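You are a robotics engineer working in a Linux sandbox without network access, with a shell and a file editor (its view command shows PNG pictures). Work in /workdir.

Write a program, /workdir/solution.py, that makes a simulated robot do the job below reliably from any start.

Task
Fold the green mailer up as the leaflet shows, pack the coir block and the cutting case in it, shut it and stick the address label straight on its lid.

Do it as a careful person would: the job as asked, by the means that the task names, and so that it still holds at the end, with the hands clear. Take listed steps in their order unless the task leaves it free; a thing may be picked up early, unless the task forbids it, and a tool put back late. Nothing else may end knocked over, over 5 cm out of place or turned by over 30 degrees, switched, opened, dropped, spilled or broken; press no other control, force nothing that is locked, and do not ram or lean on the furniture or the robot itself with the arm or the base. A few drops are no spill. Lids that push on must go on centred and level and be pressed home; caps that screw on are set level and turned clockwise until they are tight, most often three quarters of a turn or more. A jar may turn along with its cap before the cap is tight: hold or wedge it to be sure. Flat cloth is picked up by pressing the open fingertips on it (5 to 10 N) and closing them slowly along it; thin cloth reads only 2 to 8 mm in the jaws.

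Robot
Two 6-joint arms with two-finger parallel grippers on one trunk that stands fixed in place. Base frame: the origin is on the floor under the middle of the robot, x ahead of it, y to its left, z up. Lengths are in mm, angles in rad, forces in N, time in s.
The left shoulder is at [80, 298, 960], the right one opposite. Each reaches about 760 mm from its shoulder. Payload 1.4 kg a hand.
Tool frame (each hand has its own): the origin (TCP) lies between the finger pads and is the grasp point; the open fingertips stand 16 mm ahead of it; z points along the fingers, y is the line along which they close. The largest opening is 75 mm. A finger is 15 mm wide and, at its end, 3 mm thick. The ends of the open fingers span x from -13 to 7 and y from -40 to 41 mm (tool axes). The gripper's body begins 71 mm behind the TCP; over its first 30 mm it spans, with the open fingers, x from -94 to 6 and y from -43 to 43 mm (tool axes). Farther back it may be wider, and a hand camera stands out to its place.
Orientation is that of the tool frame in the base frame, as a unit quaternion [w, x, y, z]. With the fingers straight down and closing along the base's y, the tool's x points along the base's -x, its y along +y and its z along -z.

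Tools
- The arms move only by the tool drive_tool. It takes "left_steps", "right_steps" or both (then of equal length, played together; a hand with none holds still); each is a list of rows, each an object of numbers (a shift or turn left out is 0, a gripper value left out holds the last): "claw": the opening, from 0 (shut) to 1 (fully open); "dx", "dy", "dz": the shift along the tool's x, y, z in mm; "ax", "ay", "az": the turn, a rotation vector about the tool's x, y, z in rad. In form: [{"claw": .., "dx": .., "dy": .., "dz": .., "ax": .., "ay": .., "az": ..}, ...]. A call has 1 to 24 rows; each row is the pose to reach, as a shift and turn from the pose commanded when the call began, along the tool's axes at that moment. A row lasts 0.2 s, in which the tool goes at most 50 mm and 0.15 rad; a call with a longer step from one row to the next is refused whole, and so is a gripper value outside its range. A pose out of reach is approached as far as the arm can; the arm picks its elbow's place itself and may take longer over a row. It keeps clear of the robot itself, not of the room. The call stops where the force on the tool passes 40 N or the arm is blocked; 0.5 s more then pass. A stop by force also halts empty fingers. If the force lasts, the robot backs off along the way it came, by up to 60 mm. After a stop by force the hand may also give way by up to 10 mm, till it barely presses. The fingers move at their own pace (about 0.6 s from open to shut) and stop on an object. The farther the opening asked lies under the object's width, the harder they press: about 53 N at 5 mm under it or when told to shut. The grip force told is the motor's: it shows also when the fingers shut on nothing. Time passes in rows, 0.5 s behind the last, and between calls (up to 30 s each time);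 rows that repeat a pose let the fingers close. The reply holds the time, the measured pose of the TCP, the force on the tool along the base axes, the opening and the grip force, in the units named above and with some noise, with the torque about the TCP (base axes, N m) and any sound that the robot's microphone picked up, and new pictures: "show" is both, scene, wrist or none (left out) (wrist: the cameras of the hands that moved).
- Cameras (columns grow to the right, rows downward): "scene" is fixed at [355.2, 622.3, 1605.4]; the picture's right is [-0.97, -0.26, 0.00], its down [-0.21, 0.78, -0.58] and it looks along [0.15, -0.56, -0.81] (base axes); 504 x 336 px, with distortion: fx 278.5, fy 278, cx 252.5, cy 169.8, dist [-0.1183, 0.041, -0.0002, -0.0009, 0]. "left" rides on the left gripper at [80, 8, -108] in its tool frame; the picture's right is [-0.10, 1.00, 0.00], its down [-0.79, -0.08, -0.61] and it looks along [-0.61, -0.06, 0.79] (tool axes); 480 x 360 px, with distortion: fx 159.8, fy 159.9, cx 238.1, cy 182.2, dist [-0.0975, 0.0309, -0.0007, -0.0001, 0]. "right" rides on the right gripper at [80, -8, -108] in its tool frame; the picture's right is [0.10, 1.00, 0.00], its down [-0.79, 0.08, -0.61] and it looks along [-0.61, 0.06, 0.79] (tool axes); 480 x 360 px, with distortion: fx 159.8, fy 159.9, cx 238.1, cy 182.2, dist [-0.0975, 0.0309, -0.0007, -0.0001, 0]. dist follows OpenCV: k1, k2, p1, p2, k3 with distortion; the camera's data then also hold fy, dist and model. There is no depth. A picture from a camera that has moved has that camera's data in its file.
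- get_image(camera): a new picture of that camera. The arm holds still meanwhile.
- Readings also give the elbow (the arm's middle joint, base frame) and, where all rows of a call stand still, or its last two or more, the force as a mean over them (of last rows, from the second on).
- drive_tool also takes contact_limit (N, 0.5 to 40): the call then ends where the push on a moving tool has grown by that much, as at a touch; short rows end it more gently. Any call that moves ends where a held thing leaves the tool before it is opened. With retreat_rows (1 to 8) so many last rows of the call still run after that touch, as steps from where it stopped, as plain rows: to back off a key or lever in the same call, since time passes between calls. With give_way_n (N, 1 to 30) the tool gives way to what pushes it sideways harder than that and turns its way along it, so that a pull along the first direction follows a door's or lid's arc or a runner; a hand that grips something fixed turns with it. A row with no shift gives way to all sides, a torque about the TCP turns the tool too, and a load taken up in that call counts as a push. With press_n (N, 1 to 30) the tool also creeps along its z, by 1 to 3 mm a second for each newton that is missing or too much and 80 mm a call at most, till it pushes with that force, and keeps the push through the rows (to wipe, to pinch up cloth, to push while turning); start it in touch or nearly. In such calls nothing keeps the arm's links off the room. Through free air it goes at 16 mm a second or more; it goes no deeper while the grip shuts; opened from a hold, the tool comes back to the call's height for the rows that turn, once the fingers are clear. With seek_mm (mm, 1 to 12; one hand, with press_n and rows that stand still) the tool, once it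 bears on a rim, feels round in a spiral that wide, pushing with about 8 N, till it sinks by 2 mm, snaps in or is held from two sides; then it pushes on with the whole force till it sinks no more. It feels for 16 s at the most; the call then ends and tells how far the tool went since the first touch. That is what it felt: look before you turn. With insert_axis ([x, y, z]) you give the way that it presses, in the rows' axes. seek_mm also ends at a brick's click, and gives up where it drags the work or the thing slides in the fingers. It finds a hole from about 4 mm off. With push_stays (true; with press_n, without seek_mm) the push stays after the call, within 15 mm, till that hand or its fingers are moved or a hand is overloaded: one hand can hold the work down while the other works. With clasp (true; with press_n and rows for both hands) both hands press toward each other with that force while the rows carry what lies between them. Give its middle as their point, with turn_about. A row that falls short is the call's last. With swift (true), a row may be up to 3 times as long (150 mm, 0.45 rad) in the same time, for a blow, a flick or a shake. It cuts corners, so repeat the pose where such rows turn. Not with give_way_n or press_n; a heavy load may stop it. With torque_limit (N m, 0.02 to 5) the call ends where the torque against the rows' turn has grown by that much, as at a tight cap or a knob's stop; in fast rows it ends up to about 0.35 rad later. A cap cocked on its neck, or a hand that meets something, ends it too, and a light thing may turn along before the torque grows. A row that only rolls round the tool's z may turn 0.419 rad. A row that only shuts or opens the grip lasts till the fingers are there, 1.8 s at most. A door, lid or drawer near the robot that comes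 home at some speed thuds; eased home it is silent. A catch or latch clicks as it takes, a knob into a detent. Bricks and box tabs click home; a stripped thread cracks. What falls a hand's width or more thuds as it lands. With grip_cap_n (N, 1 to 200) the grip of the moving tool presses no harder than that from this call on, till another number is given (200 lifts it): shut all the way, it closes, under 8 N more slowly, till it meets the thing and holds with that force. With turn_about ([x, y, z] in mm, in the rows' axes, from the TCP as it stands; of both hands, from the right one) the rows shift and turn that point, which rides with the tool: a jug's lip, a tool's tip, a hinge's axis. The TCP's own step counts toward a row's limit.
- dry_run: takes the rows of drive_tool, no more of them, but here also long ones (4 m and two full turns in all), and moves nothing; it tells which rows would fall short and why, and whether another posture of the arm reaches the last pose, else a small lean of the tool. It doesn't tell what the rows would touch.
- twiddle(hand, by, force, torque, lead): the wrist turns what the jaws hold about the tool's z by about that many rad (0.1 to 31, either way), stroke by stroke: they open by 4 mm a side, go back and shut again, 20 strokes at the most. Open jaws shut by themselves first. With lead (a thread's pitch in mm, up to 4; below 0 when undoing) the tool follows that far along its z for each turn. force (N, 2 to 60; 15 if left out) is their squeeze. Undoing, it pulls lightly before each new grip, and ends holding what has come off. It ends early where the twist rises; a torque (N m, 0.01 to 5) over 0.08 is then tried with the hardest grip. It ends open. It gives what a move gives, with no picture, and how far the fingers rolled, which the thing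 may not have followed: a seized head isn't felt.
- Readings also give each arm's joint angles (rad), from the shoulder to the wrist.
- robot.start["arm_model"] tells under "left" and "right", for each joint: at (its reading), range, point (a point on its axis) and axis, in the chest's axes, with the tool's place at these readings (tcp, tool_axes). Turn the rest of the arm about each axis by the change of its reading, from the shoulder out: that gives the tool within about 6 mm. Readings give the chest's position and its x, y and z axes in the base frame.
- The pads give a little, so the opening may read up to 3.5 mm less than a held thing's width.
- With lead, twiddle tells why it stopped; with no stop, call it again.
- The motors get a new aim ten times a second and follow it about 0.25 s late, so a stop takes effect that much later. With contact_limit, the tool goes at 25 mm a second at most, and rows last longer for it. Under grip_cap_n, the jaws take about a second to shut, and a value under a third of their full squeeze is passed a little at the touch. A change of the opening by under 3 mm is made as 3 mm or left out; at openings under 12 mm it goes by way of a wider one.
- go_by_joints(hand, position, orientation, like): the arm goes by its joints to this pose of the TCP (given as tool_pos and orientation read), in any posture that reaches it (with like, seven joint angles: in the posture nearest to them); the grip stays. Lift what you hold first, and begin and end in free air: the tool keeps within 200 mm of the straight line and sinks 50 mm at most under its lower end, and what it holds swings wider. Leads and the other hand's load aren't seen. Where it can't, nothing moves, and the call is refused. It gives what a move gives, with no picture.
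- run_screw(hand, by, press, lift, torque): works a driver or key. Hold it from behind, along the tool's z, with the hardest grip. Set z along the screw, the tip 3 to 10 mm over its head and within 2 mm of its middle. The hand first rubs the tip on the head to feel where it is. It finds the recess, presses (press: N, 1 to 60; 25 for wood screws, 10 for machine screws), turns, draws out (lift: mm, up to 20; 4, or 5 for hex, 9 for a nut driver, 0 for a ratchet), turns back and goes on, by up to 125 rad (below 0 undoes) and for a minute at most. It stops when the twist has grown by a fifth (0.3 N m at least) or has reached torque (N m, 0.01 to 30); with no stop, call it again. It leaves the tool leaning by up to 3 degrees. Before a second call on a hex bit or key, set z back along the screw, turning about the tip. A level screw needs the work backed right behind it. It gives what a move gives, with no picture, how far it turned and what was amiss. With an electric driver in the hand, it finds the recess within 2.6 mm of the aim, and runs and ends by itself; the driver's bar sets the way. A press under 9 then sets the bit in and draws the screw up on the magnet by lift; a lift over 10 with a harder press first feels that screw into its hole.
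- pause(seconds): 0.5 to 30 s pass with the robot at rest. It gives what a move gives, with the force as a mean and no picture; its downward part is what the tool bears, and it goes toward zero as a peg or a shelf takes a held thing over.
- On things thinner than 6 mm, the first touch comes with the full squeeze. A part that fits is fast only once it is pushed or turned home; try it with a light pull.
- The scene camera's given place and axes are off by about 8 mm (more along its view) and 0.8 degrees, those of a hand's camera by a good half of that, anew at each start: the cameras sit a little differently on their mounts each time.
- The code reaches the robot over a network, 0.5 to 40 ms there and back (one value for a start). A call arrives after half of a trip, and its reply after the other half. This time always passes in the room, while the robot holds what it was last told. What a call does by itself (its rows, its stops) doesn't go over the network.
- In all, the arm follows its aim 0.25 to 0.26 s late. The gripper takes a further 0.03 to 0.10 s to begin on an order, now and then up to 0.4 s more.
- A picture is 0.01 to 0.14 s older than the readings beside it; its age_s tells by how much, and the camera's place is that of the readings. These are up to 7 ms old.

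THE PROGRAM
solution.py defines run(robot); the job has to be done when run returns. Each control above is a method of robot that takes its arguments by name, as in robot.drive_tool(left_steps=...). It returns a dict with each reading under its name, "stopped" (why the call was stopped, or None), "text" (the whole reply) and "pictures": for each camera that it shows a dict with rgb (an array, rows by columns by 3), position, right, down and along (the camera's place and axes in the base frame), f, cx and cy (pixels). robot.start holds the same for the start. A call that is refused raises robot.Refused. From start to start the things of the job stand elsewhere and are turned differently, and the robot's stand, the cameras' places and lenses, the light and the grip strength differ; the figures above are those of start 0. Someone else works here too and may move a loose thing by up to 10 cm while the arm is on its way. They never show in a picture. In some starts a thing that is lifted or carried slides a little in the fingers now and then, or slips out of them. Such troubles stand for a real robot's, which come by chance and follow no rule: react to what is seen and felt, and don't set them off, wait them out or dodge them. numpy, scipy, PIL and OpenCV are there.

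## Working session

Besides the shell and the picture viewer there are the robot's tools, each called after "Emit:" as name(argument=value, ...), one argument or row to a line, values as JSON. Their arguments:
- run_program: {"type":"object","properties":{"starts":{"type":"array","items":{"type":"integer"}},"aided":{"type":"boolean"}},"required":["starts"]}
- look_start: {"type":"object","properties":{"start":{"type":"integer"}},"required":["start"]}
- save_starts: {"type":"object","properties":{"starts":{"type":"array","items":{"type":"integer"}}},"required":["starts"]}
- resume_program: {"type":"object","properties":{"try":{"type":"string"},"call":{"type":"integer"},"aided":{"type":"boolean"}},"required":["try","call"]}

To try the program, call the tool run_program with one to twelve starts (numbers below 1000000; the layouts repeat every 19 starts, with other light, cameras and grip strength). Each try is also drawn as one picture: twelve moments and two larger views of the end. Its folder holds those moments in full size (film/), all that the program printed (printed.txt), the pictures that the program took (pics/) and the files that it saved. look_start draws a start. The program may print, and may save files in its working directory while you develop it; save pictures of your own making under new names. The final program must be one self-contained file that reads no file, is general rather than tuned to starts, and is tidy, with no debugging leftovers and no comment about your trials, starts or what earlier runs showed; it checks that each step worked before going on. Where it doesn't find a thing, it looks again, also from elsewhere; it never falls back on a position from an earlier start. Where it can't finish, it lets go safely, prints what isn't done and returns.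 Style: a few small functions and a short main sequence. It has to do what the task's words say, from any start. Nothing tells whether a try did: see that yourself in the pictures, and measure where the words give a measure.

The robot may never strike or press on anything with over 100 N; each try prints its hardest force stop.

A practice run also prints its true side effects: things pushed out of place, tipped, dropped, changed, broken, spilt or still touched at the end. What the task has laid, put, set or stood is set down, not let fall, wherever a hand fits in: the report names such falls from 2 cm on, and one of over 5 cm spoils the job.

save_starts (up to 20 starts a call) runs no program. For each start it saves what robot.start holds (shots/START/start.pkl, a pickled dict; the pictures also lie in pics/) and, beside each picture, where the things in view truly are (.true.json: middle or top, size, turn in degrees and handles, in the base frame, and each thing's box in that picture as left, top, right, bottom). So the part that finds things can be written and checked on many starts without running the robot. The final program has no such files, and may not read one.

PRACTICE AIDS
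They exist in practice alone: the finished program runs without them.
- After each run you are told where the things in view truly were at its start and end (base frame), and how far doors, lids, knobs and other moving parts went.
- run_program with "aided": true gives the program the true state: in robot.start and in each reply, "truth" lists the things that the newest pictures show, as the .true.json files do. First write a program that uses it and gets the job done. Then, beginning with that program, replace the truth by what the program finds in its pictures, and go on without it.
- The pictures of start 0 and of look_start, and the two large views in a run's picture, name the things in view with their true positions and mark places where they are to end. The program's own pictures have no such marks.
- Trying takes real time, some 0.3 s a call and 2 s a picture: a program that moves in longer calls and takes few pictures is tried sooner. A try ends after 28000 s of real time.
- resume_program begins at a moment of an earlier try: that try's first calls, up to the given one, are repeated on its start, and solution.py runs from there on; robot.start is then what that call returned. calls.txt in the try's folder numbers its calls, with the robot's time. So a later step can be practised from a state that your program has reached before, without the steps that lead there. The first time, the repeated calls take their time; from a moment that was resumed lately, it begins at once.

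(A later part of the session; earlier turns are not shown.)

```bash
cd /workdir && ls && wc -l src/*.py && cat src/7_walls.py
```

```text
__pycache__
b
box.py
build
devlib.py
dry.py
ed.py
fold.py
kin2.py
lg
lib.py
ll
log.txt
mot2.py
old
opt.py
pics
runs
sheet.py
shots
sim.py
simhooks.py
solution.py
src
start0
steps.py
tmp
vis.py
  123 src/1_geometry.py
  172 src/2_arms.py
  314 src/3_vision.py
  234 src/4_rig.py
   84 src/5_calibrate.py
  123 src/6_things.py
  233 src/7_walls.py
  244 src/8_sides.py
  284 src/8p_lid.py
  188 src/8q_label.py
   90 src/9_main.py
 2089 total
# ---------------------------------------------------------------- front and back wall

def swing(out, angle):
    """For a panel that points to `out` when flat: the direction along it and its inner normal at an angle."""
    return out * cos(angle) + Z * sin(angle), Z * cos(angle) - out * sin(angle)


def touch_down(point):
    return [Way(point + height * Z) for height in (18, 11, 6, 3, 0)]


def press(rig, arm, point, R, side=NIL):
    """Hold the card down with the shut fingertips."""
    rig.travel(arm, Way(vec(*point, 50), R, gap=0))
    rig.go(arm, *touch_down(vec(*point, 3)), Way(push=-14 * Z), Way(push=side - 14 * Z))
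    arm.holds, arm.grasped = 'floor', 0


def lift_off(rig, arm, height=40):
    rig.go(arm, Way(), Way(arm.here().p + height * Z))
    arm.holds = None


def pinch(rig, arm, part, thickness=2.3):
    rig.go(arm, Way(gap=0), Way(), grip_cap_n=200)
    if abs(arm.width - thickness) > 1 + thickness / 5:
        raise Trouble(f'the {part} is not in the {arm.name} hand')
    arm.holds, arm.grasped = part, arm.width


def let_go(rig, arm, gap=40, distance=70):
    rig.go(arm, Way(gap=gap), Way(), behind(arm.here(), distance))
    arm.holds = None


MIDDLE = Pose(32 * X, np.eye(3))
FAR_PAIRS = [((0, 150), (0, -150)), ((-80, 115), (80, -115)), ((80, 115), (-80, -115)),
             ((-80, 115), (160, -105)), ((160, 105), (-80, -115)), ((232, 0), (-85, 0))]


def outstretched(arm, p):
    """The easiest way for a hand to point down at a place."""
    outward = p - shoulder(arm.side)
    return turn(Z, bearing(outward)) @ aim(-np.clip((norm(outward[:2]) - 330) * 0.17, 0, 60))


def plan_stroke(rig, start, goal):
    """How far towards a goal two fingertips far apart can take the blank: its end pose and their tracks."""
    def plan(pair, share):
        frames = [part_way(start @ MIDDLE, goal @ MIDDLE, t) @ MIDDLE.inverse for t in np.linspace(0, share, 7)]
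        tracks = {arm: np.array([frame((*point, 3)) for frame in frames]) for arm, point in zip(rig.arms, pair)}
        spare = [min(ease(rig, arm, Way(NIL, outstretched(arm, track[3])), *[Pose(p, np.eye(3)) for p in track[::3]]),
                     track[:, 0].min() - rig.edge - 15) for arm, track in tracks.items()]
        apart = (tracks[rig.left] - tracks[rig.right])[:, 1].min()
        return min(*spare, (apart - 120) / 5, 8) + 6 * share + apart / 300, frames[-1], tracks

    return max((plan(pair[::order], share) for pair, order, share in product(FAR_PAIRS, (1, -1), (1.05, .75, .5, .3))),
               key=lambda plan: plan[0])[1:]


def stroke(rig, goal):
    """Press two fingertips on the flat blank and slide it towards a pose."""
    start, paths = levelled(rig.left.frame), {}
    end, tracks = plan_stroke(rig, start, goal)
    for arm, track in tracks.items():
        points = ROOM.inverse(track)
        rig.travel(arm, Way(points[0] + 60 * Z, outstretched(arm, track[3]), gap=0), ROOM)
        pushes = [4 * unit(b - a) - 8 * Z for a, b in zip(points, points[1:])]
        paths[arm] = [*touch_down(points[0]), Way(push=-8 * Z), Way(push=pushes[0]),
                      *[Way(p, push=push) for p, push in zip(points[1:], pushes)],
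                      Way(push=-8 * Z), Way(), Way(points[-1] + 90 * Z)]
    rig.look(rig.left)
    if norm(rig.left.frame.p - start.p) < 20:
        rig.move({arm: path[:6] for arm, path in paths.items()}, ROOM)
        rig.move({arm: path[6:-3] for arm, path in paths.items()}, ROOM, 12)
        rig.move({arm: path[-3:] for arm, path in paths.items()}, ROOM)
        rig.put_mailer(part_way(start, end, 0.85))
        rig.look(rig.left)


def slide_blank(rig, goal):
    """Turn the blank where there is room for that, then bring it to its goal."""
    middle = vec(max(rig.edge + 115, 410), np.clip(rig.feeder[:, 1].max() + 260, 70, 170))
    for _ in range(16):
        now = rig.left.frame
        angle, miss = wrap(goal.yaw - now.yaw), goal.p - now.p
        if abs(angle) < 6 and abs(miss[0]) < 10 and abs(miss[1]) < 18:
            return
        if abs(angle) < 40:
            stroke(rig, goal @ Pose(NIL, turn(Z, np.clip(angle, -5, 5))))
        else:
            room = norm((now @ MIDDLE).p[:2] - middle) < 60
            stroke(rig, flat(*middle, now.yaw + room * np.clip(angle, -55, 55)) @ MIDDLE.inverse)
    raise Trouble('the blank would not slide')


def on_front(angle, v, r=30, floor=0, skew=0, **more):
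    """Jaws round the front wall, which stands at an angle to the table."""
    along = swing(-X, angle)[0]
    return Way(vec(51.5, v, 1.5) + 103 * swing(-X, floor)[0] + r * along, tool(-along * cos(skew) - Y * sin(skew), Y), **more)


def under_front(u, z):
    """The lower of the open fingers at a place under the front wall."""
    return Way(vec(u, -60, z) + swing(-X, 28)[1] * 37.5, aim(-62, 0, -90), gap=75)


def rock_blank(rig):
    """Rock the blank over the table's edge and take the front wall as it comes up."""
    left, right = rig.arms
    work = {right: [under_front(-135, 60), under_front(-85, 10), on_front(24, -60, floor=8)]}
    slide_blank(rig, best_spot(rig, flat(rig.edge + 112, 80, 58), work, (0, 90, 16)))
    rig.travel(right, under_front(-135, 60))
    rig.look(right)
    overhang = np.clip(rig.edge - 207, 22, 40)
    point = ROOM.inverse(left.frame.p + left.frame.R[:, 1] * (left.frame.p[0] - rig.edge + overhang) / -left.frame.R[0, 1])
    cramp = np.clip((340 - rig.edge) / 100, 0, 1)
    rig.travel(left, Way(point + 60 * Z, aim(5 + 15 * cramp, 15 + 15 * cramp, -62), gap=0), ROOM)
    rig.go(left, Way(point + 8 * Z), frame=ROOM)
    rig.settle(left)
    rig.go(left, Way(point + (3 - 0.42 * overhang - 3 * rig.tries) * Z, push=-1.5 * Z), frame=ROOM, step=4)
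    rig.go(right, under_front(-135, 20), under_front(-85, 10), step=12)
    up = left.here().p
    rig.move({left: [Way(up + 14 * Z), Way(up + 74 * Z)], right: [Way(), Way(gap=0)]}, step=10)


def take_front(rig):
    """Get the front wall into the right hand."""
    right, floor = rig.right, rig.angles['floor']
    if floor < 9:
        rock_blank(rig)
    else:
        way = on_front(max(rig.angles['front'] + floor, 20), -60, floor=floor, gap=40)
        rig.travel(right, behind(way, 70))
        rig.go(right, way)
    pinch(rig, right, 'front wall')
    rig.go(right, on_front(24, -60, floor=8))
    rig.bend({'floor': 8, 'back': 8, 'front': 16}, 8)


def front_work(angle, r=32, **more):
    return on_front(angle, 30 + (r - 32) * 0.36, r, skew=20, **more)


def on_flap(angle, lid=0, **more):
    """The left jaws round the flap's corner, with the back wall at an angle and the lid at an angle to that."""
    along = swing(X, angle + lid)[0]
    p = vec(51.5, 50, 1.5) + 59.3 * swing(X, angle)[0] + 120.7 * along
    return Way(p, tool(-cos(55) * along - sin(55) * Y, Y), **more)


def crease_walls(rig):
    """Crease both walls with the right hand, so that the front wall and the lid stand off the table."""
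    left, right, holder = *rig.arms, aim(5, 28, -90)
    take_front(rig)
    rig.travel(left, Way((72, -20, 120), holder))
    rig.look(left)
    work = {right: [on_front(24, -60), on_front(55, -60, floor=45), on_front(82, -60)],
            left: [Way(vec(72, -20, 3), holder), front_work(60, floor=19), front_work(152)]}
    rig.carry(right, best_spot(rig, flat(450, 80, 58), work))
    rig.travel(left, Way((72, -20, 120), holder))
    rig.look(left)
    press(rig, left, (72, -20), holder, -X)
    rig.go(right, *[on_front(floor + 10, -60, floor=floor) for floor in (15, 30, 45)], step=12)
    rig.pause(4)
    rig.go(right, on_front(35, -60, floor=25), step=12)
    lift_off(rig, left, 30)
    rig.go(left, Way((50, 140, 150)))
    rig.go(right, on_front(35, -60, floor=10), on_front(35, -60, push=-2 * Z),
           *[on_front(angle, -60, push=-3.5 * Z) for angle in (50, 65, 82)])
    rig.go(right, on_front(65, -60), on_front(45, -60))
    let_go(rig, right)
    rig.bend({'floor': 16, 'back': 16, 'front': 36}, 10)
    rest(rig, right)


def fold_front(rig):
    """Fold the front wall far over, so that it springs back to upright."""
    left = rig.left
    rig.travel(left, front_work(80, 110, floor=19, gap=40))
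    rig.look(left)
    floor = rig.angles['floor']
    angle = rig.angles['front'] + floor
    rig.go(left, front_work(angle + 10, 75, floor=floor), front_work(angle, floor=floor))
    pinch(rig, left, 'front wall')
    rig.go(left, front_work(angle), *[front_work(a, push=-Z * (7 if a > 125 else 3.5)) for a in np.linspace(angle + 10, 152, 7)])
    rig.pause(5)
    rig.go(left, *[front_work(a, push=-Z) for a in (135, 115, 91)])
    work = {left: [on_flap(19), behind(on_flap(29), 70), on_flap(90), on_flap(146)], rig.right: [Way(vec(8, -50, 3), FLOOR_HOLDER)]}
    rig.bend({'front': 85, 'left front ear': -12, 'right front ear': -12})
    rig.carry(left, best_spot(rig, flat(430, 50, 65), work))
    rig.go(left, Way(gap=50), front_work(100, 110, floor=floor))
    left.holds = None
    rig.look(left)
    if rig.angles['front'] < 70:
        raise Trouble('the front wall did not stay up')


FLOOR_HOLDER = aim(-14, 10, -90)


def take_flap(rig):
    left = rig.left
    if left.holds != 'flap':
        rig.travel(left, behind(on_flap(max(rig.angles['back'], 60)), 90, gap=40))
        rig.look(left)
        angle, lid = rig.angles['back'], rig.angles['lid']
        rig.travel(left, behind(on_flap(angle + 10 * (angle < 40), lid), 70))
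        rig.go(left, behind(on_flap(angle, lid), 65), on_flap(angle, lid))
        pinch(rig, left, 'flap')


def fold_back(rig):
    """Fold the back wall far over by the lid's flap; the left hand keeps the flap."""
    left, right = rig.arms
    rig.travel(left, behind(on_flap(max(rig.angles['back'], 60)), 90, gap=40))
    rig.travel(right, Way((8, -50, 100), FLOOR_HOLDER, gap=0))
    rig.look(right)
    press(rig, right, (8, -50), FLOOR_HOLDER, X)
    rig.bend({'floor': 0}, 0.01)
    take_flap(rig)
    rig.go(left, *[on_flap(a, push=1.6 * swing(X, a)[1]) for a in np.linspace(rig.angles['back'] + 10, 92, 8)])
    lift_off(rig, right, 20)
    rig.go(right, Way((-10, -60, 80)), Way((-90, -110, 110), aim(-25, 10, -80)))
    rig.bend({'back': 92})
    rest(rig, right)
    rig.go(left, *[on_flap(a, push=-Z * (5 if a > 130 else 3)) for a in (96, 105, 115, 125, 135, 146)])
    rig.pause(6)
    rig.go(left, *[on_flap(a, push=-Z) for a in (135, 120, 105, 89)])
    rig.bend({'back': 85})
    rig.bend({'lid': 5, 'flap': 0}, 3)
```

```bash
cd /workdir && cat src/1_geometry.py src/2_arms.py src/4_rig.py
```

```text
"""Fold the mailer, pack the coir block and the cutting case, shut the lid and stick the label on.

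Lengths are in mm, forces in N and angles in degrees; only joint angles are in rad.
The mailer's frame has u towards the lid, v to the left and z up from the table.
"""
from contextlib import suppress
from dataclasses import dataclass, replace
from functools import partial
from itertools import product

import cv2
import numpy as np
from numpy.linalg import norm
from scipy.optimize import least_squares
from scipy.spatial import cKDTree
from scipy.spatial.transform import Rotation

X, Y, Z = np.eye(3)
NIL = np.zeros(3)
TABLE = 735.0


class Trouble(Exception):
    """A step did not go as it should."""


# ---------------------------------------------------------------- geometry

def vec(*values):
    return np.array(values, float)


def unit(v):
    return v / norm(v, axis=-1, keepdims=True)


def sin(angle):
    return np.sin(np.radians(angle))


def cos(angle):
    return np.cos(np.radians(angle))


def wrap(angle, period=360):
    return (angle + period / 2) % period - period / 2


def bearing(v):
    return np.degrees(np.arctan2(v[1], v[0]))


def turn(axis, angle=1):
    return Rotation.from_rotvec(np.asarray(axis, float) * angle, degrees=True).as_matrix()


def turn_of(R):
    return Rotation.from_matrix(R).as_rotvec(degrees=True)


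def tool(along, x_hint):
    """The hand's axes with the fingers pointing along a direction."""
    z = unit(along)
    y = unit(np.cross(z, x_hint))
    return np.stack([np.cross(y, z), y, z], -1)


def aim(lean_u=0, lean_v=0, roll=0):
    """Fingers down, the hand leaning towards u and v; at roll 0 its camera is on the -u side."""
    return turn(vec(-lean_v, lean_u, 0)) @ turn(Z, roll) @ np.diag([-1.0, 1, -1])


@dataclass
class Pose:
    p: np.ndarray
    R: np.ndarray

    def __call__(self, points):
        return self.p + np.asarray(points, float) @ self.R.T

    def __matmul__(self, other):
        return Pose(self(other.p), self.R @ other.R)

    @property
    def inverse(self):
        return Pose(-self.p @ self.R, self.R.T)

    @property
    def yaw(self):
        return bearing(self.R[:, 0])


def flat(x, y, yaw=0, z=0):
    """A level pose at a height above the table."""
    return Pose(vec(x, y, TABLE + z), turn(Z, yaw))


def levelled(pose, z=0):
    return flat(*pose.p[:2], pose.yaw, z)


def part_way(start, goal, share):
    return Pose(start.p + (goal.p - start.p) * share, turn(Z, wrap(goal.yaw - start.yaw) * share) @ start.R)


@dataclass
class Way:
    """A waypoint of the fingertips. What is None stays as it is; push and twist fall to nil."""
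    p: object = None
    R: object = None
    gap: object = None
    push: object = 0
    twist: object = 0


def behind(way, distance, **changes):
    """The waypoint drawn back along the fingers."""
    return replace(way, p=way.p - way.R[:, 2] * distance, push=0, **changes)


ROOM = flat(0, 0)


# ---------------------------------------------------------------- arms

LINKS = (264.0, 252.3, 74.0)
WRIST = vec(-44, 0, -182.6)                                  # from the fingertips, in the hand's axes
LOWEST = np.radians([-150, -88, 3, -74, -88, -118])
HIGHEST = np.radians([150, 118, 161, 102, 88, 118])
STIFFNESS = vec(80, 80, 80, 10, 10, 10) * 1000               # N mm / rad
FRICTION = vec(4.4, 13, 9, 8, 7.5, 7.5) / 1000               # rad by which a motor trails its command
PLAY = vec(2.7, 1, 0.5, 0.3, 1.2, 1.2) / 1000                # rad by which a joint trails its motor
HAND = np.array([(0, 1, -8, 9), (-12, 1, -30, 22), (-28, 1, -58, 38),          # x, side, z, radius
                 (0, -1, -8, 9), (-12, -1, -30, 22), (-28, -1, -58, 38),
                 (-70, 0, -88, 50), (-25, 0, -88, 52), (-44, 0, -136, 34),
                 (25, 0, -136, 22), (83, 0, -132, 30)], float)
RADII = np.r_[HAND[:, 3], 44, 40, 50, 42, 42, 42]


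def spin(axis, angle):
    R = np.zeros(np.shape(angle) + (3, 3))
    i, j = (axis + 1) % 3, (axis + 2) % 3
    R[..., axis, axis] = 1
    R[..., i, i] = R[..., j, j] = np.cos(angle)
    R[..., j, i] = np.sin(angle)
    R[..., i, j] = -np.sin(angle)
    return R


def shoulder(side):
    return vec(60, 300 * side, 960)


def forward(side, q):
    """Place and axes of the fingertips, and a point on and the direction of each joint's axis."""
    R = base = spin(2, q[..., 0])
    points = [shoulder(side) + 0 * R[..., 0], shoulder(side) + 20 * R[..., 0]]
    for k, length in enumerate(LINKS, 1):
        R = R @ spin(1, q[..., k])
        points.append(points[-1] + length * R[..., 2])
    hand = R @ spin(0, q[..., 4]) @ spin(2, q[..., 5])
    axes = [base[..., 2]] + [base[..., 1]] * 3 + [R[..., 0], hand[..., 2]]
    return points[-1] - hand @ WRIST, hand, np.stack(points + points[-1:], -2), np.stack(axes, -2)


def backward(side, p, R):
    """Joint angles for a pose of the fingertips; beyond reach the elbow's angle is negative."""
    upper, fore, neck = LINKS
    wrist = p + R @ WRIST - shoulder(side)
    q0 = np.arctan2(wrist[..., 1], wrist[..., 0])
    R = spin(2, -q0) @ R
    pitch = np.arctan2(R[..., 0, 2], R[..., 2, 2]) % (2 * np.pi)
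    q4 = -np.arcsin(R[..., 1, 2].clip(-1, 1))
    out = np.hypot(wrist[..., 0], wrist[..., 1]) - 20 - neck * np.sin(pitch)
    up = wrist[..., 2] - neck * np.cos(pitch)
    bend = (out ** 2 + up ** 2 - upper ** 2 - fore ** 2) / (2 * upper * fore)
    q2 = np.arccos(bend.clip(-1, 1)) - np.maximum(bend - 1, 0)
    q1 = np.arctan2(out, up) - np.arctan2(fore * np.sin(q2), upper + fore * np.cos(q2))
    R = spin(0, -q4) @ spin(1, -pitch) @ R
    return np.stack([q0, q1, q2, pitch - q1 - q2, q4, np.arctan2(R[..., 1, 0], R[..., 0, 0])], -1)


def slack(q):
    """Degrees left to the nearest end of a joint's range; those to a straight elbow count for less."""
    return np.degrees(np.minimum((q - LOWEST) * vec(1, 1, 0.33, 1, 1, 1), HIGHEST - q)).min(-1)


def trunk_room(side, q):
    """How far the arm is from the plate that carries the shoulders."""
    p, R, points, _ = forward(side, q)
    parts = np.stack([p + R @ vec(84, 0, -132), p + R @ vec(-36, 0, -73), p + R @ vec(-20, 0, -20),
                      points[..., 4, :], points[..., 3, :]], -2)
    away = np.hypot((parts[..., 0] - 159).clip(0), (abs(parts[..., 2] - 824.5) - 23.5).clip(0))
    return (away - vec(24, 76, 52, 40, 55)).min(-1)


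class Arm:
    """One arm: its calibration, what it was told last, and the mailer's pose as it sees it."""

    def __init__(self, name, start):
        self.name, self.side = name, 1 if name == 'left' else -1
        self.read(start)
        self.offset, self.shift = np.zeros(6), NIL
        self.mount = self.given_mount = self.pose(self.q).inverse @ camera_pose(start['pictures'][name])
        self.wanted = self.sent = self.q
        self.drift = self.trim = np.zeros(6)
        self.push = self.twist = self.lever = NIL
        self.gap, self.adrift, self.frame = 75.0, False, ROOM
        self.holds, self.grasped = None, 0                   # what it holds, and how thick that was

    def read(self, reply):
        R = Rotation.from_quat(np.roll(reply[self.name + '_orientation'], -1)).as_matrix()
        self.q = backward(self.side, reply[self.name + '_tool_pos'] + 16 * R[:, 2], R)
        self.width = reply[self.name + '_width']

    def pose(self, q):
        p, R = forward(self.side, q + self.offset)[:2]
        return Pose(p + self.shift, R)

    @property
    def at(self):
        """The joint angles that the last reading stands for."""
        return self.q - PLAY * self.drift

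    @property
    def lag(self):
        """How far the fingertips are from where they are meant to be, in the mailer's axes."""
        return (self.pose(self.at).p - self.pose(self.wanted).p) @ self.frame.R

    def joints(self, p, R):
        return backward(self.side, p - self.shift, R) - self.offset

    def reaches(self, q, margin=4):
        return (slack(q) > margin) & (trunk_room(self.side, q) > 4 * margin)

    def solve(self, p, R):
        """Joint angles for the fingertips' pose; at the end of a joint's range the hand tips a little instead."""
        def miss(q):
            pose = self.pose(q)
            return np.r_[pose.p - p, turn_of(pose.R @ R.T) * 0.2]

        q, bounds = self.joints(p, R), (LOWEST + 0.035, HIGHEST - 0.035)
        if slack(q) < 2:
            q = least_squares(miss, q.clip(LOWEST + 0.04, HIGHEST - 0.04), bounds=bounds, max_nfev=20).x
        if norm(miss(q)) > 3 or trunk_room(self.side, q) < 0:
            raise Trouble(f'the {self.name} arm cannot reach {p.round()}')
        return q

    def here(self, frame=None):
        """The pose that the fingertips are meant to have, as a waypoint."""
        pose = (frame or self.frame).inverse @ self.pose(self.wanted)
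        return Way(pose.p, pose.R)

    def spheres(self, q, gap=None):
        """Centres of the spheres (RADII) that wrap hand and forearm."""
        p, R, points, axes = forward(self.side, q + self.offset)
        hand = HAND[:, :3] * vec(1, (self.gap if gap is None else gap) / 2, 1)
        wrist, neck, elbow = points[..., 4, :], points[..., 3, :], points[..., 2, :]
        arm = [wrist, wrist - 65 * axes[..., 4, :]] + [neck + (elbow - neck) * t for t in (0, .3, .6, .9)]
        return np.concatenate([p[..., None, :] + hand @ np.swapaxes(R, -1, -2), np.stack(arm, -2)], -2) + self.shift

    def command(self, q, push, twist, gap):
        """What to tell the soft joints so that they reach q against friction and press as asked."""
        self.drift = np.clip(self.drift + (q - self.wanted) / 0.002, -1, 1)
        self.wanted, self.push, self.twist, self.gap = q, push, twist, gap
        p, R, points, axes = forward(self.side, q)
        torque = np.cross(axes, p + R @ self.lever - points) @ push + axes @ twist
        q = q + (FRICTION + PLAY) * self.drift + self.trim + torque / STIFFNESS
        return np.clip(q, LOWEST + .01, HIGHEST - .01), gap

    def tcp(self, q):
        p, R = forward(self.side, q)[:2]
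        return Pose(p - 16 * R[:, 2], R)

    def steps(self, rows):
        origin, steps = self.tcp(self.sent).inverse, []
        for self.sent, gap in rows:
            step = origin @ self.tcp(self.sent)
            values = np.r_[step.p, np.radians(turn_of(step.R)), gap / 75].tolist()
            steps.append(dict(zip(('dx', 'dy', 'dz', 'ax', 'ay', 'az', 'claw'), values)))
        return steps


def subdivided(rows):
    """The arms' rows, split so that no step is longer than the robot takes."""
    fine = {arm: [] for arm in rows}
    for row in zip(*rows.values()):
        last = {arm: fine[arm][-1][0] if fine[arm] else arm.sent for arm in rows}
        moves = [arm.tcp(last[arm]).inverse @ arm.tcp(q) for arm, (q, _) in zip(rows, row)]
        parts = 1 + int(max(max(norm(move.p) / 46, norm(turn_of(move.R)) / 8) for move in moves))
        for arm, (q, gap) in zip(rows, row):
            fine[arm] += [(between, gap) for between in np.linspace(last[arm], q, parts + 1)[1:]]
    return fine


# ---------------------------------------------------------------- moving

class Rig:
    """The robot, and what is known of the things on the table."""

    def __init__(self, robot):
        self.robot = robot
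        self.arms = self.left, self.right = Arm('left', robot.start), Arm('right', robot.start)
        self.angles = dict.fromkeys(PANELS, 0)               # of the mailer's hinges
        self.doubts = {**dict.fromkeys(PANELS, 1), 'floor': 0.01}
        self.things = {}                                     # poses of block, case and label
        self.feeder = np.mgrid[200:700:25, -600:-90:25, TABLE + 80:TABLE + 81].reshape(3, -1).T
        self.edge = self.end = None                          # x of the table's front edge, y of its left end
        self.heard, self.tries, self.label_hold = '', 0, None
        self.random = np.random.default_rng(0)

    def other(self, arm):
        return self.right if arm is self.left else self.left

    def call(self, control, **arguments):
        try:
            reply = getattr(self.robot, control)(**arguments)
        except self.robot.Refused as refusal:
            raise Trouble(str(refusal))
        if 'left_tool_pos' in reply:
            for arm in self.arms:
                arm.read(reply)
        self.heard += reply['text']
        return reply

    def pause(self, seconds):
        self.call('pause', seconds=seconds)

    def play(self, plans, **options):
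        """Run rows of (joint angles, push, twist, gap) for one arm or both."""
        rows, balks = {arm: [arm.command(*row) for row in plan] for arm, plan in plans.items()}, 0
        while all(rows.values()):
            rows, held = subdivided(rows), {arm: (arm.sent, arm.gap) for arm in self.arms}
            steps = {arm.name + '_steps': arm.steps(plan[:24]) for arm, plan in rows.items()}
            reply, done = self.call('drive_tool', **steps, **options), 24
            if reply['stopped'] or 'out of reach' in reply['text']:
                for arm in self.arms:                        # the robot now aims at where the hands are
                    arm.sent, arm.adrift = arm.q, True
                reason = reply['stopped'] or 'a pose was out of reach'
                lost = any(arm.holds and arm.width < 0.9 < arm.grasped and arm.name in reason for arm in self.arms)
                balks += 'blocked' in reason
                harmless = 'held thing left' in reason or 'blocked' in reason and balks < 2
                if lost or not harmless or self.left.holds in CONTENTS:
                    for arm in self.arms:
                        arm.wanted, arm.push, arm.twist = arm.q, NIL, NIL
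                    raise Trouble(reason)
                count = len(next(iter(rows.values())))
                rows = {arm: rows.get(arm, [held[arm]] * count) for arm in self.arms}
                done = min(int(reason.split()[3]), count - 1)
            rows = {arm: plan[done:] for arm, plan in rows.items()}

    def move(self, paths, frame=None, step=25, **options):
        """Lead the fingertips straight from waypoint to waypoint, given in the mailer's frame or another."""
        plans = {arm: [] for arm in paths}
        now = {arm: replace(arm.here(ROOM), gap=arm.gap, push=arm.push, twist=arm.twist) for arm in paths}
        for i in range(max(map(len, paths.values()))):
            then = {arm: in_room(path[min(i, len(path) - 1)], frame or arm.frame, now[arm]) for arm, path in paths.items()}
            count = max(rows_between(now[arm], then[arm], step) for arm in paths)
            for arm in paths:
                for t in np.arange(1, count + 1) / count:
                    way = blend(now[arm], then[arm], t)
                    plans[arm].append((arm.solve(ROOM(way.p), way.R), way.push, way.twist, way.gap))
            now = then
        self.play(plans, **options)

    def go(self, arm, *ways, **options):
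        self.move({arm: ways}, **options)

    def travel(self, arm, way, frame=None):
        """Go through free air to a waypoint, round whatever is in the way."""
        way = in_room(way, frame or arm.frame, replace(arm.here(ROOM), gap=arm.gap))
        self.travel_to_joints(arm, arm.solve(ROOM(way.p), way.R), way.gap)

    def travel_to_joints(self, arm, goal, gap):
        if arm.adrift:
            tcp = arm.tcp(arm.sent)
            quaternion = np.roll(Rotation.from_matrix(tcp.R).as_quat(), 1)
            self.call('go_by_joints', hand=arm.name, position=tcp.p.tolist(), orientation=quaternion.tolist())
        arm.adrift, arm.trim = False, np.zeros(6)
        corners, plan = find_route(arm, goal, max(gap, arm.gap), self.obstacles(arm), self.random), []
        for a, b in zip(corners, corners[1:]):
            plan += [(q, NIL, NIL, gap) for q in np.linspace(a, b, 2 + int(sweep(b - a) / 36))[1:]]
        self.play({arm: plan})
        if norm(arm.lag) > 30:
            raise Trouble(f'the {arm.name} hand is caught on something')

    def settle(self, arm):
        """Take up what friction and sag have left of the last move."""
        arm.trim = arm.trim + (arm.wanted - arm.at).clip(-0.03, 0.03)
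        self.play({arm: [(arm.wanted, arm.push, arm.twist, arm.gap)]})

    def fixtures(self):
        return np.vstack([self.feeder] + [top_points(name, self.things[name]) for name in CONTENTS if name in self.things])

    def obstacles(self, arm):
        other = self.other(arm)
        shell = unit(np.mgrid[-1:2:.9, -1:2:.9, -1:2:.9].reshape(3, -1).T)
        hand = other.spheres(other.q)[:, None] + RADII[:, None, None] * shell
        return np.vstack([hand.reshape(-1, 3), self.fixtures(), card_points(arm.frame, self.angles)])

    def view(self, arm):
        picture = self.call('get_image', camera=arm.name)['pictures'][arm.name]
        return View(picture, arm.pose(arm.at) @ arm.mount, self.things.get('label'))

    def put_mailer(self, pose):
        for arm in self.arms:
            arm.frame = pose

    def bend(self, angles, doubt=6):
        """Note how some hinges are expected to stand."""
        self.angles = {**self.angles, **angles}
        self.doubts = {**self.doubts, **dict.fromkeys(angles, doubt)}

    def look(self, arm, *options):
        """See through a hand's camera where the mailer is and how its hinges stand; options are other likely angles."""
        view, guess, doubts = self.view(arm), levelled(arm.frame), self.doubts
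        options = [{**self.angles, **option} for option in ({}, *options)]
        seen = max((fit_mailer(view, guess, angles, doubts) for angles in options), key=Sighting.worth)
        for enough, span, yaw_span in ((0.7, 112, 35), (0.5, 200, 180)):
            if seen.match < enough:
                found = levelled(search_mailer(view, guess, seen.angles, doubts, span, yaw_span).pose)
                seen = max(seen, *(fit_mailer(view, found, angles, doubts) for angles in options), key=Sighting.worth)
        if seen.match < 0.5 or seen.count < 30:
            raise Trouble('the mailer was not seen')
        self.angles = {**self.angles, **{name: angle for name, angle in seen.angles.items() if doubts[name] > 2}}
        arm.frame = seen.pose
        if not self.other(arm).holds:
            self.other(arm).frame = levelled(seen.pose)
        return view

    def carry(self, arm, goal, lift=0):
        """Slide or lift the mailer to a pose with the hand that holds it."""
        start, grip = levelled(arm.frame), arm.here(levelled(arm.frame))
        shares = np.linspace(0, 1, 2 + int(abs(wrap(goal.yaw - start.yaw)) / 8))
        frames = [levelled(part_way(start, goal, share), lift) for share in shares] + [goal]
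        try:
            self.go(arm, *[in_room(grip, frame, Way()) for frame in frames], frame=ROOM, step=12)
        finally:
            end = levelled(arm.pose(arm.wanted) @ Pose(grip.p, grip.R).inverse)
            self.other(arm).frame, arm.frame = end, end @ start.inverse @ arm.frame


def in_room(way, frame, before):
    """The waypoint in the room's frame, with what it leaves out taken from the one before."""
    frame = ROOM.inverse @ frame
    return Way(before.p if way.p is None else frame(way.p), before.R if way.R is None else frame.R @ way.R,
               before.gap if way.gap is None else way.gap, frame.R @ (way.push + NIL), frame.R @ (way.twist + NIL))


def rows_between(a, b, step):
    needs = (norm(b.p - a.p) / step, norm(turn_of(a.R.T @ b.R)) / 5, norm(b.push - a.push) / 3, abs(b.gap - a.gap) / 20)
    return max(1, int(np.ceil(max(needs) - 0.02)))


def blend(a, b, t):
    p, gap, push, twist = (x + (y - x) * t for x, y in ((a.p, b.p), (a.gap, b.gap), (a.push, b.push), (a.twist, b.twist)))
    return Way(p, a.R @ turn(turn_of(a.R.T @ b.R), t), gap, push, twist)


def sweep(change):
    """About how far the hand goes for a change of the joint angles."""
    return norm(change * vec(520, 560, 450, 300, 300, 300), axis=-1)


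def clearance(spheres, tree, floor=TABLE, radii=RADII):
    x, y, z = np.moveaxis(spheres, -1, 0)
    beyond = 700 + 0.3 * (z - TABLE) - x                     # the leaflet stands behind the work
    return np.minimum.reduce([tree.query(spheres, distance_upper_bound=100)[0], z - floor, beyond, 660 - y]) - radii


def find_route(arm, goal, gap, obstacles, random):
    """Corners, in joint space, of a short way that keeps clear of everything."""
    tree, start = cKDTree(obstacles), arm.wanted
    ends = arm.spheres(np.array([start, goal]), gap)[:, None]
    tight, trunk = clearance(ends, tree), trunk_room(arm.side, np.array([start, goal])).min()

    def free(a, b):
        q = np.linspace(a, b, 2 + int(sweep(b - a) / 15))
        spheres = arm.spheres(q, gap)
        need = np.minimum(margin, (tight - 3 + margin / 200 * norm(spheres - ends, axis=-1)).min(0))
        return (clearance(spheres, tree) > need).all() and trunk_room(arm.side, q).min() > min(20, trunk - 2)

    def near(q, other):
        pose, ways = arm.pose(q), [q]
        for size in np.linspace(0.15, 1, 40):
            p = pose.p + size * (random.normal(0, 60, 3) + random.uniform(0, 160) * Z - random.uniform(0, 120) * pose.R[:, 2])
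            ways.append(arm.joints(p, pose.R) + (other - q) * random.uniform(0, 0.5) * size)
        return [way for way in ways if way is q or slack(way) > 2 and free(q, way)]

    for margin in (30, 20, 10, 4):
        if free(start, goal):
            return [start, goal]
        lasts = near(goal, start)
        routes = [[start, a, b, goal] for a in near(start, goal) for b in lasts]
        for route in sorted(routes, key=lambda route: sweep(np.diff(route, axis=0)).sum())[:400]:
            if free(*route[1:3]):
                return route
    raise Trouble(f'no free way for the {arm.name} arm')


def comfort(rig, arm, way, places, turns, card=None):
    """For the mailer at each of some poses, how well the arm can take a waypoint: about the degrees it has to spare."""
    q = arm.joints(places + turns @ np.asarray(way.p, float), turns @ way.R)
    spheres = arm.spheres(q, 40)
    room = clearance(spheres, cKDTree(rig.fixtures()), -np.inf)[:, RADII > 25].min(1)
    if card:
        wrist = (spheres[:, len(HAND):] - places[:, None]) @ turns
        room = np.minimum(room, (card.query(wrist)[0] - RADII[len(HAND):]).min(1))
    return np.minimum.reduce([slack(q), trunk_room(arm.side, q) / 3 - 2, room / 2 + 4])


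def best_spot(rig, near, work, spread=(60, 90, 20)):
    """The pose near a given one at which the mailer is on the table and the arms best reach their waypoints."""
    dx, dy, dyaw = spread
    grid = np.mgrid[-dx:dx + 1:12, -dy:dy + 1:15, -dyaw:dyaw + 1:4].reshape(3, -1).T
    places, turns = near.p + grid * vec(1, 1, 0), spin(2, np.radians(near.yaw + grid[:, 2]))
    card = card_points(Pose(NIL, np.eye(3)), rig.angles)[::2]
    scores = [comfort(rig, arm, way, places, turns, cKDTree(card)) for arm, ways in work.items() for way in ways]
    card = places[:, None] + card @ turns.transpose(0, 2, 1)
    scores.append(clearance(card, cKDTree(rig.fixtures()), -np.inf, 0).min(1) / 2)
    scores.append(places[:, 0] - rig.edge - 60)
    best = (np.minimum(np.min(scores, 0), 12) - norm(grid * vec(1, 1, 4), axis=1) / 50).argmax()
    return Pose(places[best], turns[best])


def ease(rig, arm, way, *frames):
    return comfort(rig, arm, way, np.array([frame.p for frame in frames]), np.array([frame.R for frame in frames])).min()
```

```bash
cd /workdir && cat src/8_sides.py src/9_main.py
```

```text
# ---------------------------------------------------------------- ears and side walls

def on_ear(arm, end, wall, angle, r=38, up=0, off=5, force=0):
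    """The shut fingertips behind an ear of the front wall (end -1) or the back wall (end 1)."""
    s, (along, inward) = arm.side, swing(end * X, wall)
    ear, normal = s * Y * cos(angle) + inward * sin(angle), inward * cos(angle) - s * Y * sin(angle)
    leans = ((-35, -22, -21), (32, 32, 22), (55, 68, 80)) if end > 0 else ((-35, -12, 0), (25, 30, 28), (60, 70, 75))
    lean_u, lean_v, roll = (np.interp(angle, (0, 90, 150), values) for values in leans)
    return Way(vec(51.5 * end, 92.4 * s, 1.5 + up) + 14 * along + r * ear - off * normal,
               aim(lean_u, lean_v * s, roll * s), 0, force * normal)


def fold_ear(rig, arm, wall):
    """Sweep an ear far into the box, so that it springs back to square."""
    end, name = 1 if wall == 'back' else -1, f'{arm.name} {wall} ear'
    rig.travel(arm, on_ear(arm, end, rig.angles[wall], -12, 100, 90, 14))
    rig.look(arm)
    way = partial(on_ear, arm, end, rig.angles[wall])
    rig.go(arm, way(-12, 60, 15, 14), way(-12, off=14))
    rig.go(arm, *[way(angle, force=2 if angle < 30 else 1.2) for angle in (0, 25, 50, 70, 90, 110, 130, 152 + 2 * end)], step=10)
    rig.pause(4)
    rig.go(arm, way(125, force=1), way(100), way(80), way(80, up=70, off=40), step=12)
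    rig.bend({name: 88})


def before_front(arm, angle, up=0, **more):
    along, inward = swing(-X, angle)
    return Way(vec(-51.5, 55 * arm.side, 1.5 + up) + 40 * along - 5 * inward, aim(-30, 20 * arm.side, -90 * arm.side), **more)


def seat_front(rig, arm):
    """Push the front wall upright."""
    rig.travel(arm, before_front(arm, 50, 70, gap=0))
    rig.go(arm, before_front(arm, 55), before_front(arm, 91, push=1.5 * X), step=8)
    rig.go(arm, before_front(arm, 60), before_front(arm, 60, 70), step=10)


def side_tool(arm, angle):
    return turn(X, -arm.side * np.interp(angle, (0, 90, 150), (48, 25, 0)))


def beside(arm, v, z):
    return Way(vec(-5, v * arm.side, z), side_tool(arm, 0) @ aim(-30), gap=0)


def under_side(arm, angle):
    """The shut fingertips under the end of a side panel, which stands at an angle."""
    along, inward = swing(arm.side * Y, angle)
    p = vec(-5, 95.7 * arm.side, 1.5) + 106 * along - (4 + 17 * np.tan(np.radians(max(47 - angle, 0)))) * inward
    return Way(p, side_tool(arm, angle) @ aim(-30), push=1.6 * inward)


def fork(arm, angle, outside=118):
    """One finger leads the inner wall over to an angle, while the other keeps outside the outer wall."""
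    s, (along, inward) = arm.side, swing(arm.side * Y, angle)
    finger = vec(np.interp(angle, (130, 190), (-5, 26)), 94 * s, 62) + 37 * along - 3 * inward
    gap = min(np.interp(angle, (195, 230, 255), (118, 106, 100)), outside) - finger[1] * s if angle > 180 else 60
    R = side_tool(arm, angle) @ aim(-np.interp(angle, (130, 190), (30, 44)))
    return Way(finger + s * R[:, 1] * gap / 2, R, gap,
               np.interp(angle, (90, 150), (2, 3.5)) * (inward if angle < 180 else -Z * cos(angle - 180)))


def astride(arm, z, u=26, lean=44, **more):
    """The jaws astride a side wall."""
    return Way(vec(u, 92 * arm.side, z), aim(-lean), **more)


def tilted_up(holder, hold):
    """The holding hand's waypoint that lifts the far side panel off the table."""
    pivot, R = 100 * holder.side * Y, turn(X, -8 * holder.side)
    return Way(pivot + R @ (hold.p - pivot) + (26 if holder.holds == 'flap' else 8) * Z, R @ hold.R)


def set_back(rig, angle):
    """Lead the held flap so that it stands at an angle to the floor as the right hand sees it."""
    left = rig.left
    left.frame = flat(*rig.right.frame.p[:2], left.frame.yaw)
    left.frame.p += left.frame.R[:, 1] * (left.here().p[1] - on_flap(angle).p[1])
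    rig.go(left, on_flap(angle, push=-7 * Z), step=6)
    rig.bend({'back': angle - 3})


def check_seat(holder):
    if holder.lag[2] > 10:
        raise Trouble(f'the {holder.holds} has slid in the {holder.name} hand')


def raise_side(rig, arm):
    """Get a fingertip under the flat side panel, stand it up and lead its end in over the ears."""
    holder, side = rig.other(arm), arm.name + ' '
    hold = holder.here()
    rig.go(holder, Way(push=-Z), tilted_up(holder, hold))
    rig.go(arm, beside(arm, 245, 12), beside(arm, 200, 10), step=12)
    rig.go(holder, hold, step=10)
    check_seat(holder)
    rig.go(holder, Way(push=-8 * Z))
    rig.bend({side + 'outer': 7, side + 'top': 4, side + 'inner': 4}, 4)
    rig.look(arm)
    if holder.holds == 'flap':
        set_back(rig, 91)
    rig.go(arm, *[under_side(arm, angle) for angle in (12, 25, 40, 55, 70, 85)], step=12)
    rig.go(arm, *[fork(arm, angle) for angle in (92, 110, 130, 150)], step=8)
    rig.go(arm, *[fork(arm, angle) for angle in (165, 180, 195)], step=8)


def raise_curled_side(rig, arm):
    """Stand up a side panel that has been rolled before: the outer finger pushes, the inner one passes over it."""
    R = turn(X, -35 * arm.side) @ aim(-40)
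    ways = [Way(vec(15, v * arm.side, z) - 33 * arm.side * R[:, 1], R, 66) for v, z in ((185, 90), (175, 35), (135, 35), (103, 45))]
    rig.travel(arm, ways[0])
    rig.go(arm, *ways[1:], fork(arm, 195, 98), step=8)


def roll_side(rig, arm):
    """Raise a side panel and roll it over the ears."""
    side = arm.name + ' '
    rig.travel(arm, beside(arm, 250, 60))
    rig.look(arm)
    curled = rig.angles[side + 'outer'] > 20
    (raise_curled_side if curled else raise_side)(rig, arm)
    rig.bend({side + 'outer': 86, side + 'top': 75, side + 'inner': 35}, 15)
    rig.look(arm, dict.fromkeys((side + 'outer', side + 'top', side + 'inner'), 0))
    if rig.angles[side + 'outer'] < 60:
        raise Trouble(f'the {side}side panel did not come up')
    rig.go(arm, *[fork(arm, angle, 98 if curled else 118) for angle in (210, 225, 240)], step=8)
    rig.bend({side + part: 90 for part in ('outer', 'top', 'inner')}, 1)


def lock_side(rig, arm):
    """Pinch the side wall, lifting its tab over the floor, and press its top down till the tab clicks in."""
    rig.heard = ''
    for rise in (8, 12, 6, 15):
        rig.go(arm, Way(vec(26, 90 * arm.side, 22), aim(-44), gap=28), step=8, grip_cap_n=200)
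        rig.go(arm, *[astride(arm, 22 + rise * share, gap=gap, push=2 * Z) for share, gap in ((.4, 20), (.8, 14), (1, 10), (1, 0))])
        if not 7 < arm.width < 35:
            break
        if arm.width > 11:
            continue
        rig.go(arm, Way(), Way(), grip_cap_n=4)
        rig.go(arm, astride(arm, 11), step=4)
        arm.lever = vec(6, 0, -77)
        with suppress(Trouble):
            for force in (5, 10, 15):
                rig.go(arm, Way(push=-force * Z))
        with suppress(Trouble):
            rig.go(arm, Way(push=-3 * Z, gap=24), Way(), grip_cap_n=200)
        arm.lever = NIL
        rig.go(arm, astride(arm, 25, 20, gap=24))
        if 'click' in rig.heard:
            return
    raise Trouble(f'the {arm.name} side wall did not click')


def on_wall(arm, **more):
    return astride(arm, 30, -5, 36, **more)


def side_work(arm):
    return ([on_ear(arm, end, 85, angle) for end in (-1, 1) for angle in (0, 90, 150)]
            + [beside(arm, 250, 12), under_side(arm, 45), under_side(arm, 88), fork(arm, 150), fork(arm, 195), astride(arm, 11)])


def take_wall(rig, arm):
    if arm.holds != 'wall':
        rig.travel(arm, behind(on_wall(arm), 70, gap=36))
        rig.look(arm)
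        rig.go(arm, behind(on_wall(arm), 55), on_wall(arm), step=15)
        pinch(rig, arm, 'wall', 8.6)


def fold_ears(rig, arm):
    for wall in ('back', 'front'):
        fold_ear(rig, arm, wall)
    if arm is rig.right:
        seat_front(rig, arm)
    rig.travel(arm, beside(arm, 250, 60))
    rig.look(arm)
    if min(rig.angles[f'{arm.name} {wall} ear'] for wall in ('back', 'front')) < 76 - 4 * rig.tries:
        raise Trouble(f'the {arm.name} ears did not stay in')


def fold_side(rig, arm):
    """Roll and lock a side wall, and keep hold of it."""
    roll_side(rig, arm)
    lock_side(rig, arm)
    rig.go(arm, on_wall(arm))
    pinch(rig, arm, 'wall', 8.6)


def fold_right_ears(rig):
    """Fold in the right ears, while the left hand holds the flap."""
    left, right = rig.arms
    take_flap(rig)
    work = {right: side_work(right) + [before_front(right, 55)], left: [on_flap(83), on_flap(89, -24), tilted_up(left, on_flap(90))]}
    rig.carry(left, best_spot(rig, flat(425, 140, 24), work))
    rig.go(left, Way(push=-7 * Z))
    rig.bend({'back': 78}, 10)
    rig.travel(right, beside(right, 250, 100))
    rig.look(right)
    set_back(rig, 85)
    fold_ears(rig, right)


def fold_right_side(rig):
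    if rig.angles['right outer'] < 78:
        take_flap(rig)
        set_back(rig, 91)
        fold_side(rig, rig.right)


def lean_lid_back(rig):
    """Bend the lid back a little, so that its wing is out of the left side panel's way."""
    left = rig.left
    take_wall(rig, rig.right)
    take_flap(rig)
    rig.go(left, on_flap(90), *[on_flap(89, lid, push=X) for lid in (-8, -16, -24)], step=10)
    rig.pause(3)
    rig.go(left, on_flap(89, -8), step=10)
    rig.bend({'lid': -8})
    let_go(rig, left, distance=80)
    rig.travel(left, Way((0, 260, 200), aim(-20, 30, 60)))


def fold_left_ears(rig):
    """Fold in the left ears, while the right hand holds the right side wall."""
    left, right = rig.arms
    take_wall(rig, right)
    work = {left: side_work(left), right: [on_wall(right), tilted_up(right, on_wall(right))]}
    rig.carry(right, best_spot(rig, flat(430, 110, -6), work))
    rig.go(right, Way(push=-8 * Z))
    fold_ears(rig, left)


def fold_left_side(rig):
    left, right = rig.arms
    if rig.angles['left outer'] < 78:
        take_wall(rig, right)
        rig.go(right, Way(push=-8 * Z))
        fold_side(rig, left)
        let_go(rig, right, 36, 100)
    rig.bend({name: 90 for name in PANELS if name.split()[-1] in ('ear', 'front', 'back', 'outer', 'top', 'inner')}, 1.2)
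    rest(rig, right)


# ---------------------------------------------------------------- the job

STEPS = {                                                    # each with the hinges that it may leave half bent
    calibrate: (),
    find_feeder: (),
    clear_table: (),
    crease_walls: ('floor', 'back', 'front'),
    fold_front: ('front', 'floor'),
    fold_back: ('back', 'floor', 'lid'),
    fold_right_ears: ('back', 'lid', 'right back ear', 'right front ear'),
    fold_right_side: ('right outer', 'right top', 'right inner', 'back', 'lid'),
    lean_lid_back: ('lid',),
    fold_left_ears: ('lid', 'left back ear', 'left front ear'),
    fold_left_side: ('left outer', 'left top', 'left inner'),
    turn_for_packing: (),
    pack_block: (),
    pack_case: (),
    turn_for_shutting: (),
    fold_wings: ('lid', 'right wing'),
    centre_case: (),
    shut_lid: ('lid', 'flap'),
    stick_label: (),
    smooth_label: ()}


def release(rig, arm):
    """Set down or let go what a hand holds, unless it is the label."""
    if arm.holds in CONTENTS and arm.width > 30:
        with suppress(Trouble):
            rig.go(arm, Way(arm.here(ROOM).p * vec(1, 1, 0) + 4 * Z), frame=ROOM, step=5, contact_limit=10)
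    if rig.angles[arm.name + ' wing'] > 120:
        rig.bend({arm.name + ' wing': 103}, 1)
    if arm.holds != 'label':
        gap, arm.holds = min(arm.width + (36 if arm.holds == 'lid' else 16), 75), None
        with suppress(Trouble):
            rig.go(arm, Way(gap=gap), Way(), grip_cap_n=200)


def withdraw(rig):
    """Free the hands and take them away; at first the left keeps the lid with its wing."""
    left = rig.left
    keeps = left.holds == 'lid' and left.width > 4 and rig.tries < 2
    arms = [rig.right] if keeps else rig.arms
    for arm in arms:
        arm.lever = NIL
        release(rig, arm)
    for arm in arms:
        with suppress(Trouble):
            rig.go(arm, behind(arm.here(), 70), step=12)
        with suppress(Trouble):
            rig.go(arm, Way(arm.here().p + 50 * Z))
    for arm in arms:
        with suppress(Trouble):
            rest(rig, arm, arm.gap)


def review(rig, hinges):
    """See afresh where the mailer is and how some of its hinges stand."""
    for arm in rig.arms[::-1] if 'right' in hinges[0] else rig.arms:
        with suppress(Trouble):
            if arm.holds:
                continue
            rig.travel(arm, Way((-110, 150 * arm.side, 190), aim(-10, 15 * arm.side, -30 * arm.side), gap=0))
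            rig.bend({name: rig.angles[name] for name in hinges}, 15)
            for name in hinges:
                rig.look(arm, *({name: angle} for angle in ((0, 16) if name == 'floor' else (0, 30, 60, 95))))
            return rest(rig, arm)
    raise Trouble('the mailer was not seen')


def attempt(rig, step):
    """Do a step, beginning it anew where it goes wrong; return whether it is done."""
    for rig.tries in range(5):
        try:
            if rig.tries and STEPS[step]:
                review(rig, STEPS[step])
            step(rig)
            return True
        except Trouble as trouble:
            print(f'{step.__name__}: {trouble}')
            withdraw(rig)
    return False


def run(robot):
    rig, steps = Rig(robot), list(STEPS)
    while steps and attempt(rig, steps[0]):
        del steps[0]
    if steps:
        print('Not done:', ', '.join(step.__name__.replace('_', ' ') for step in steps))
```

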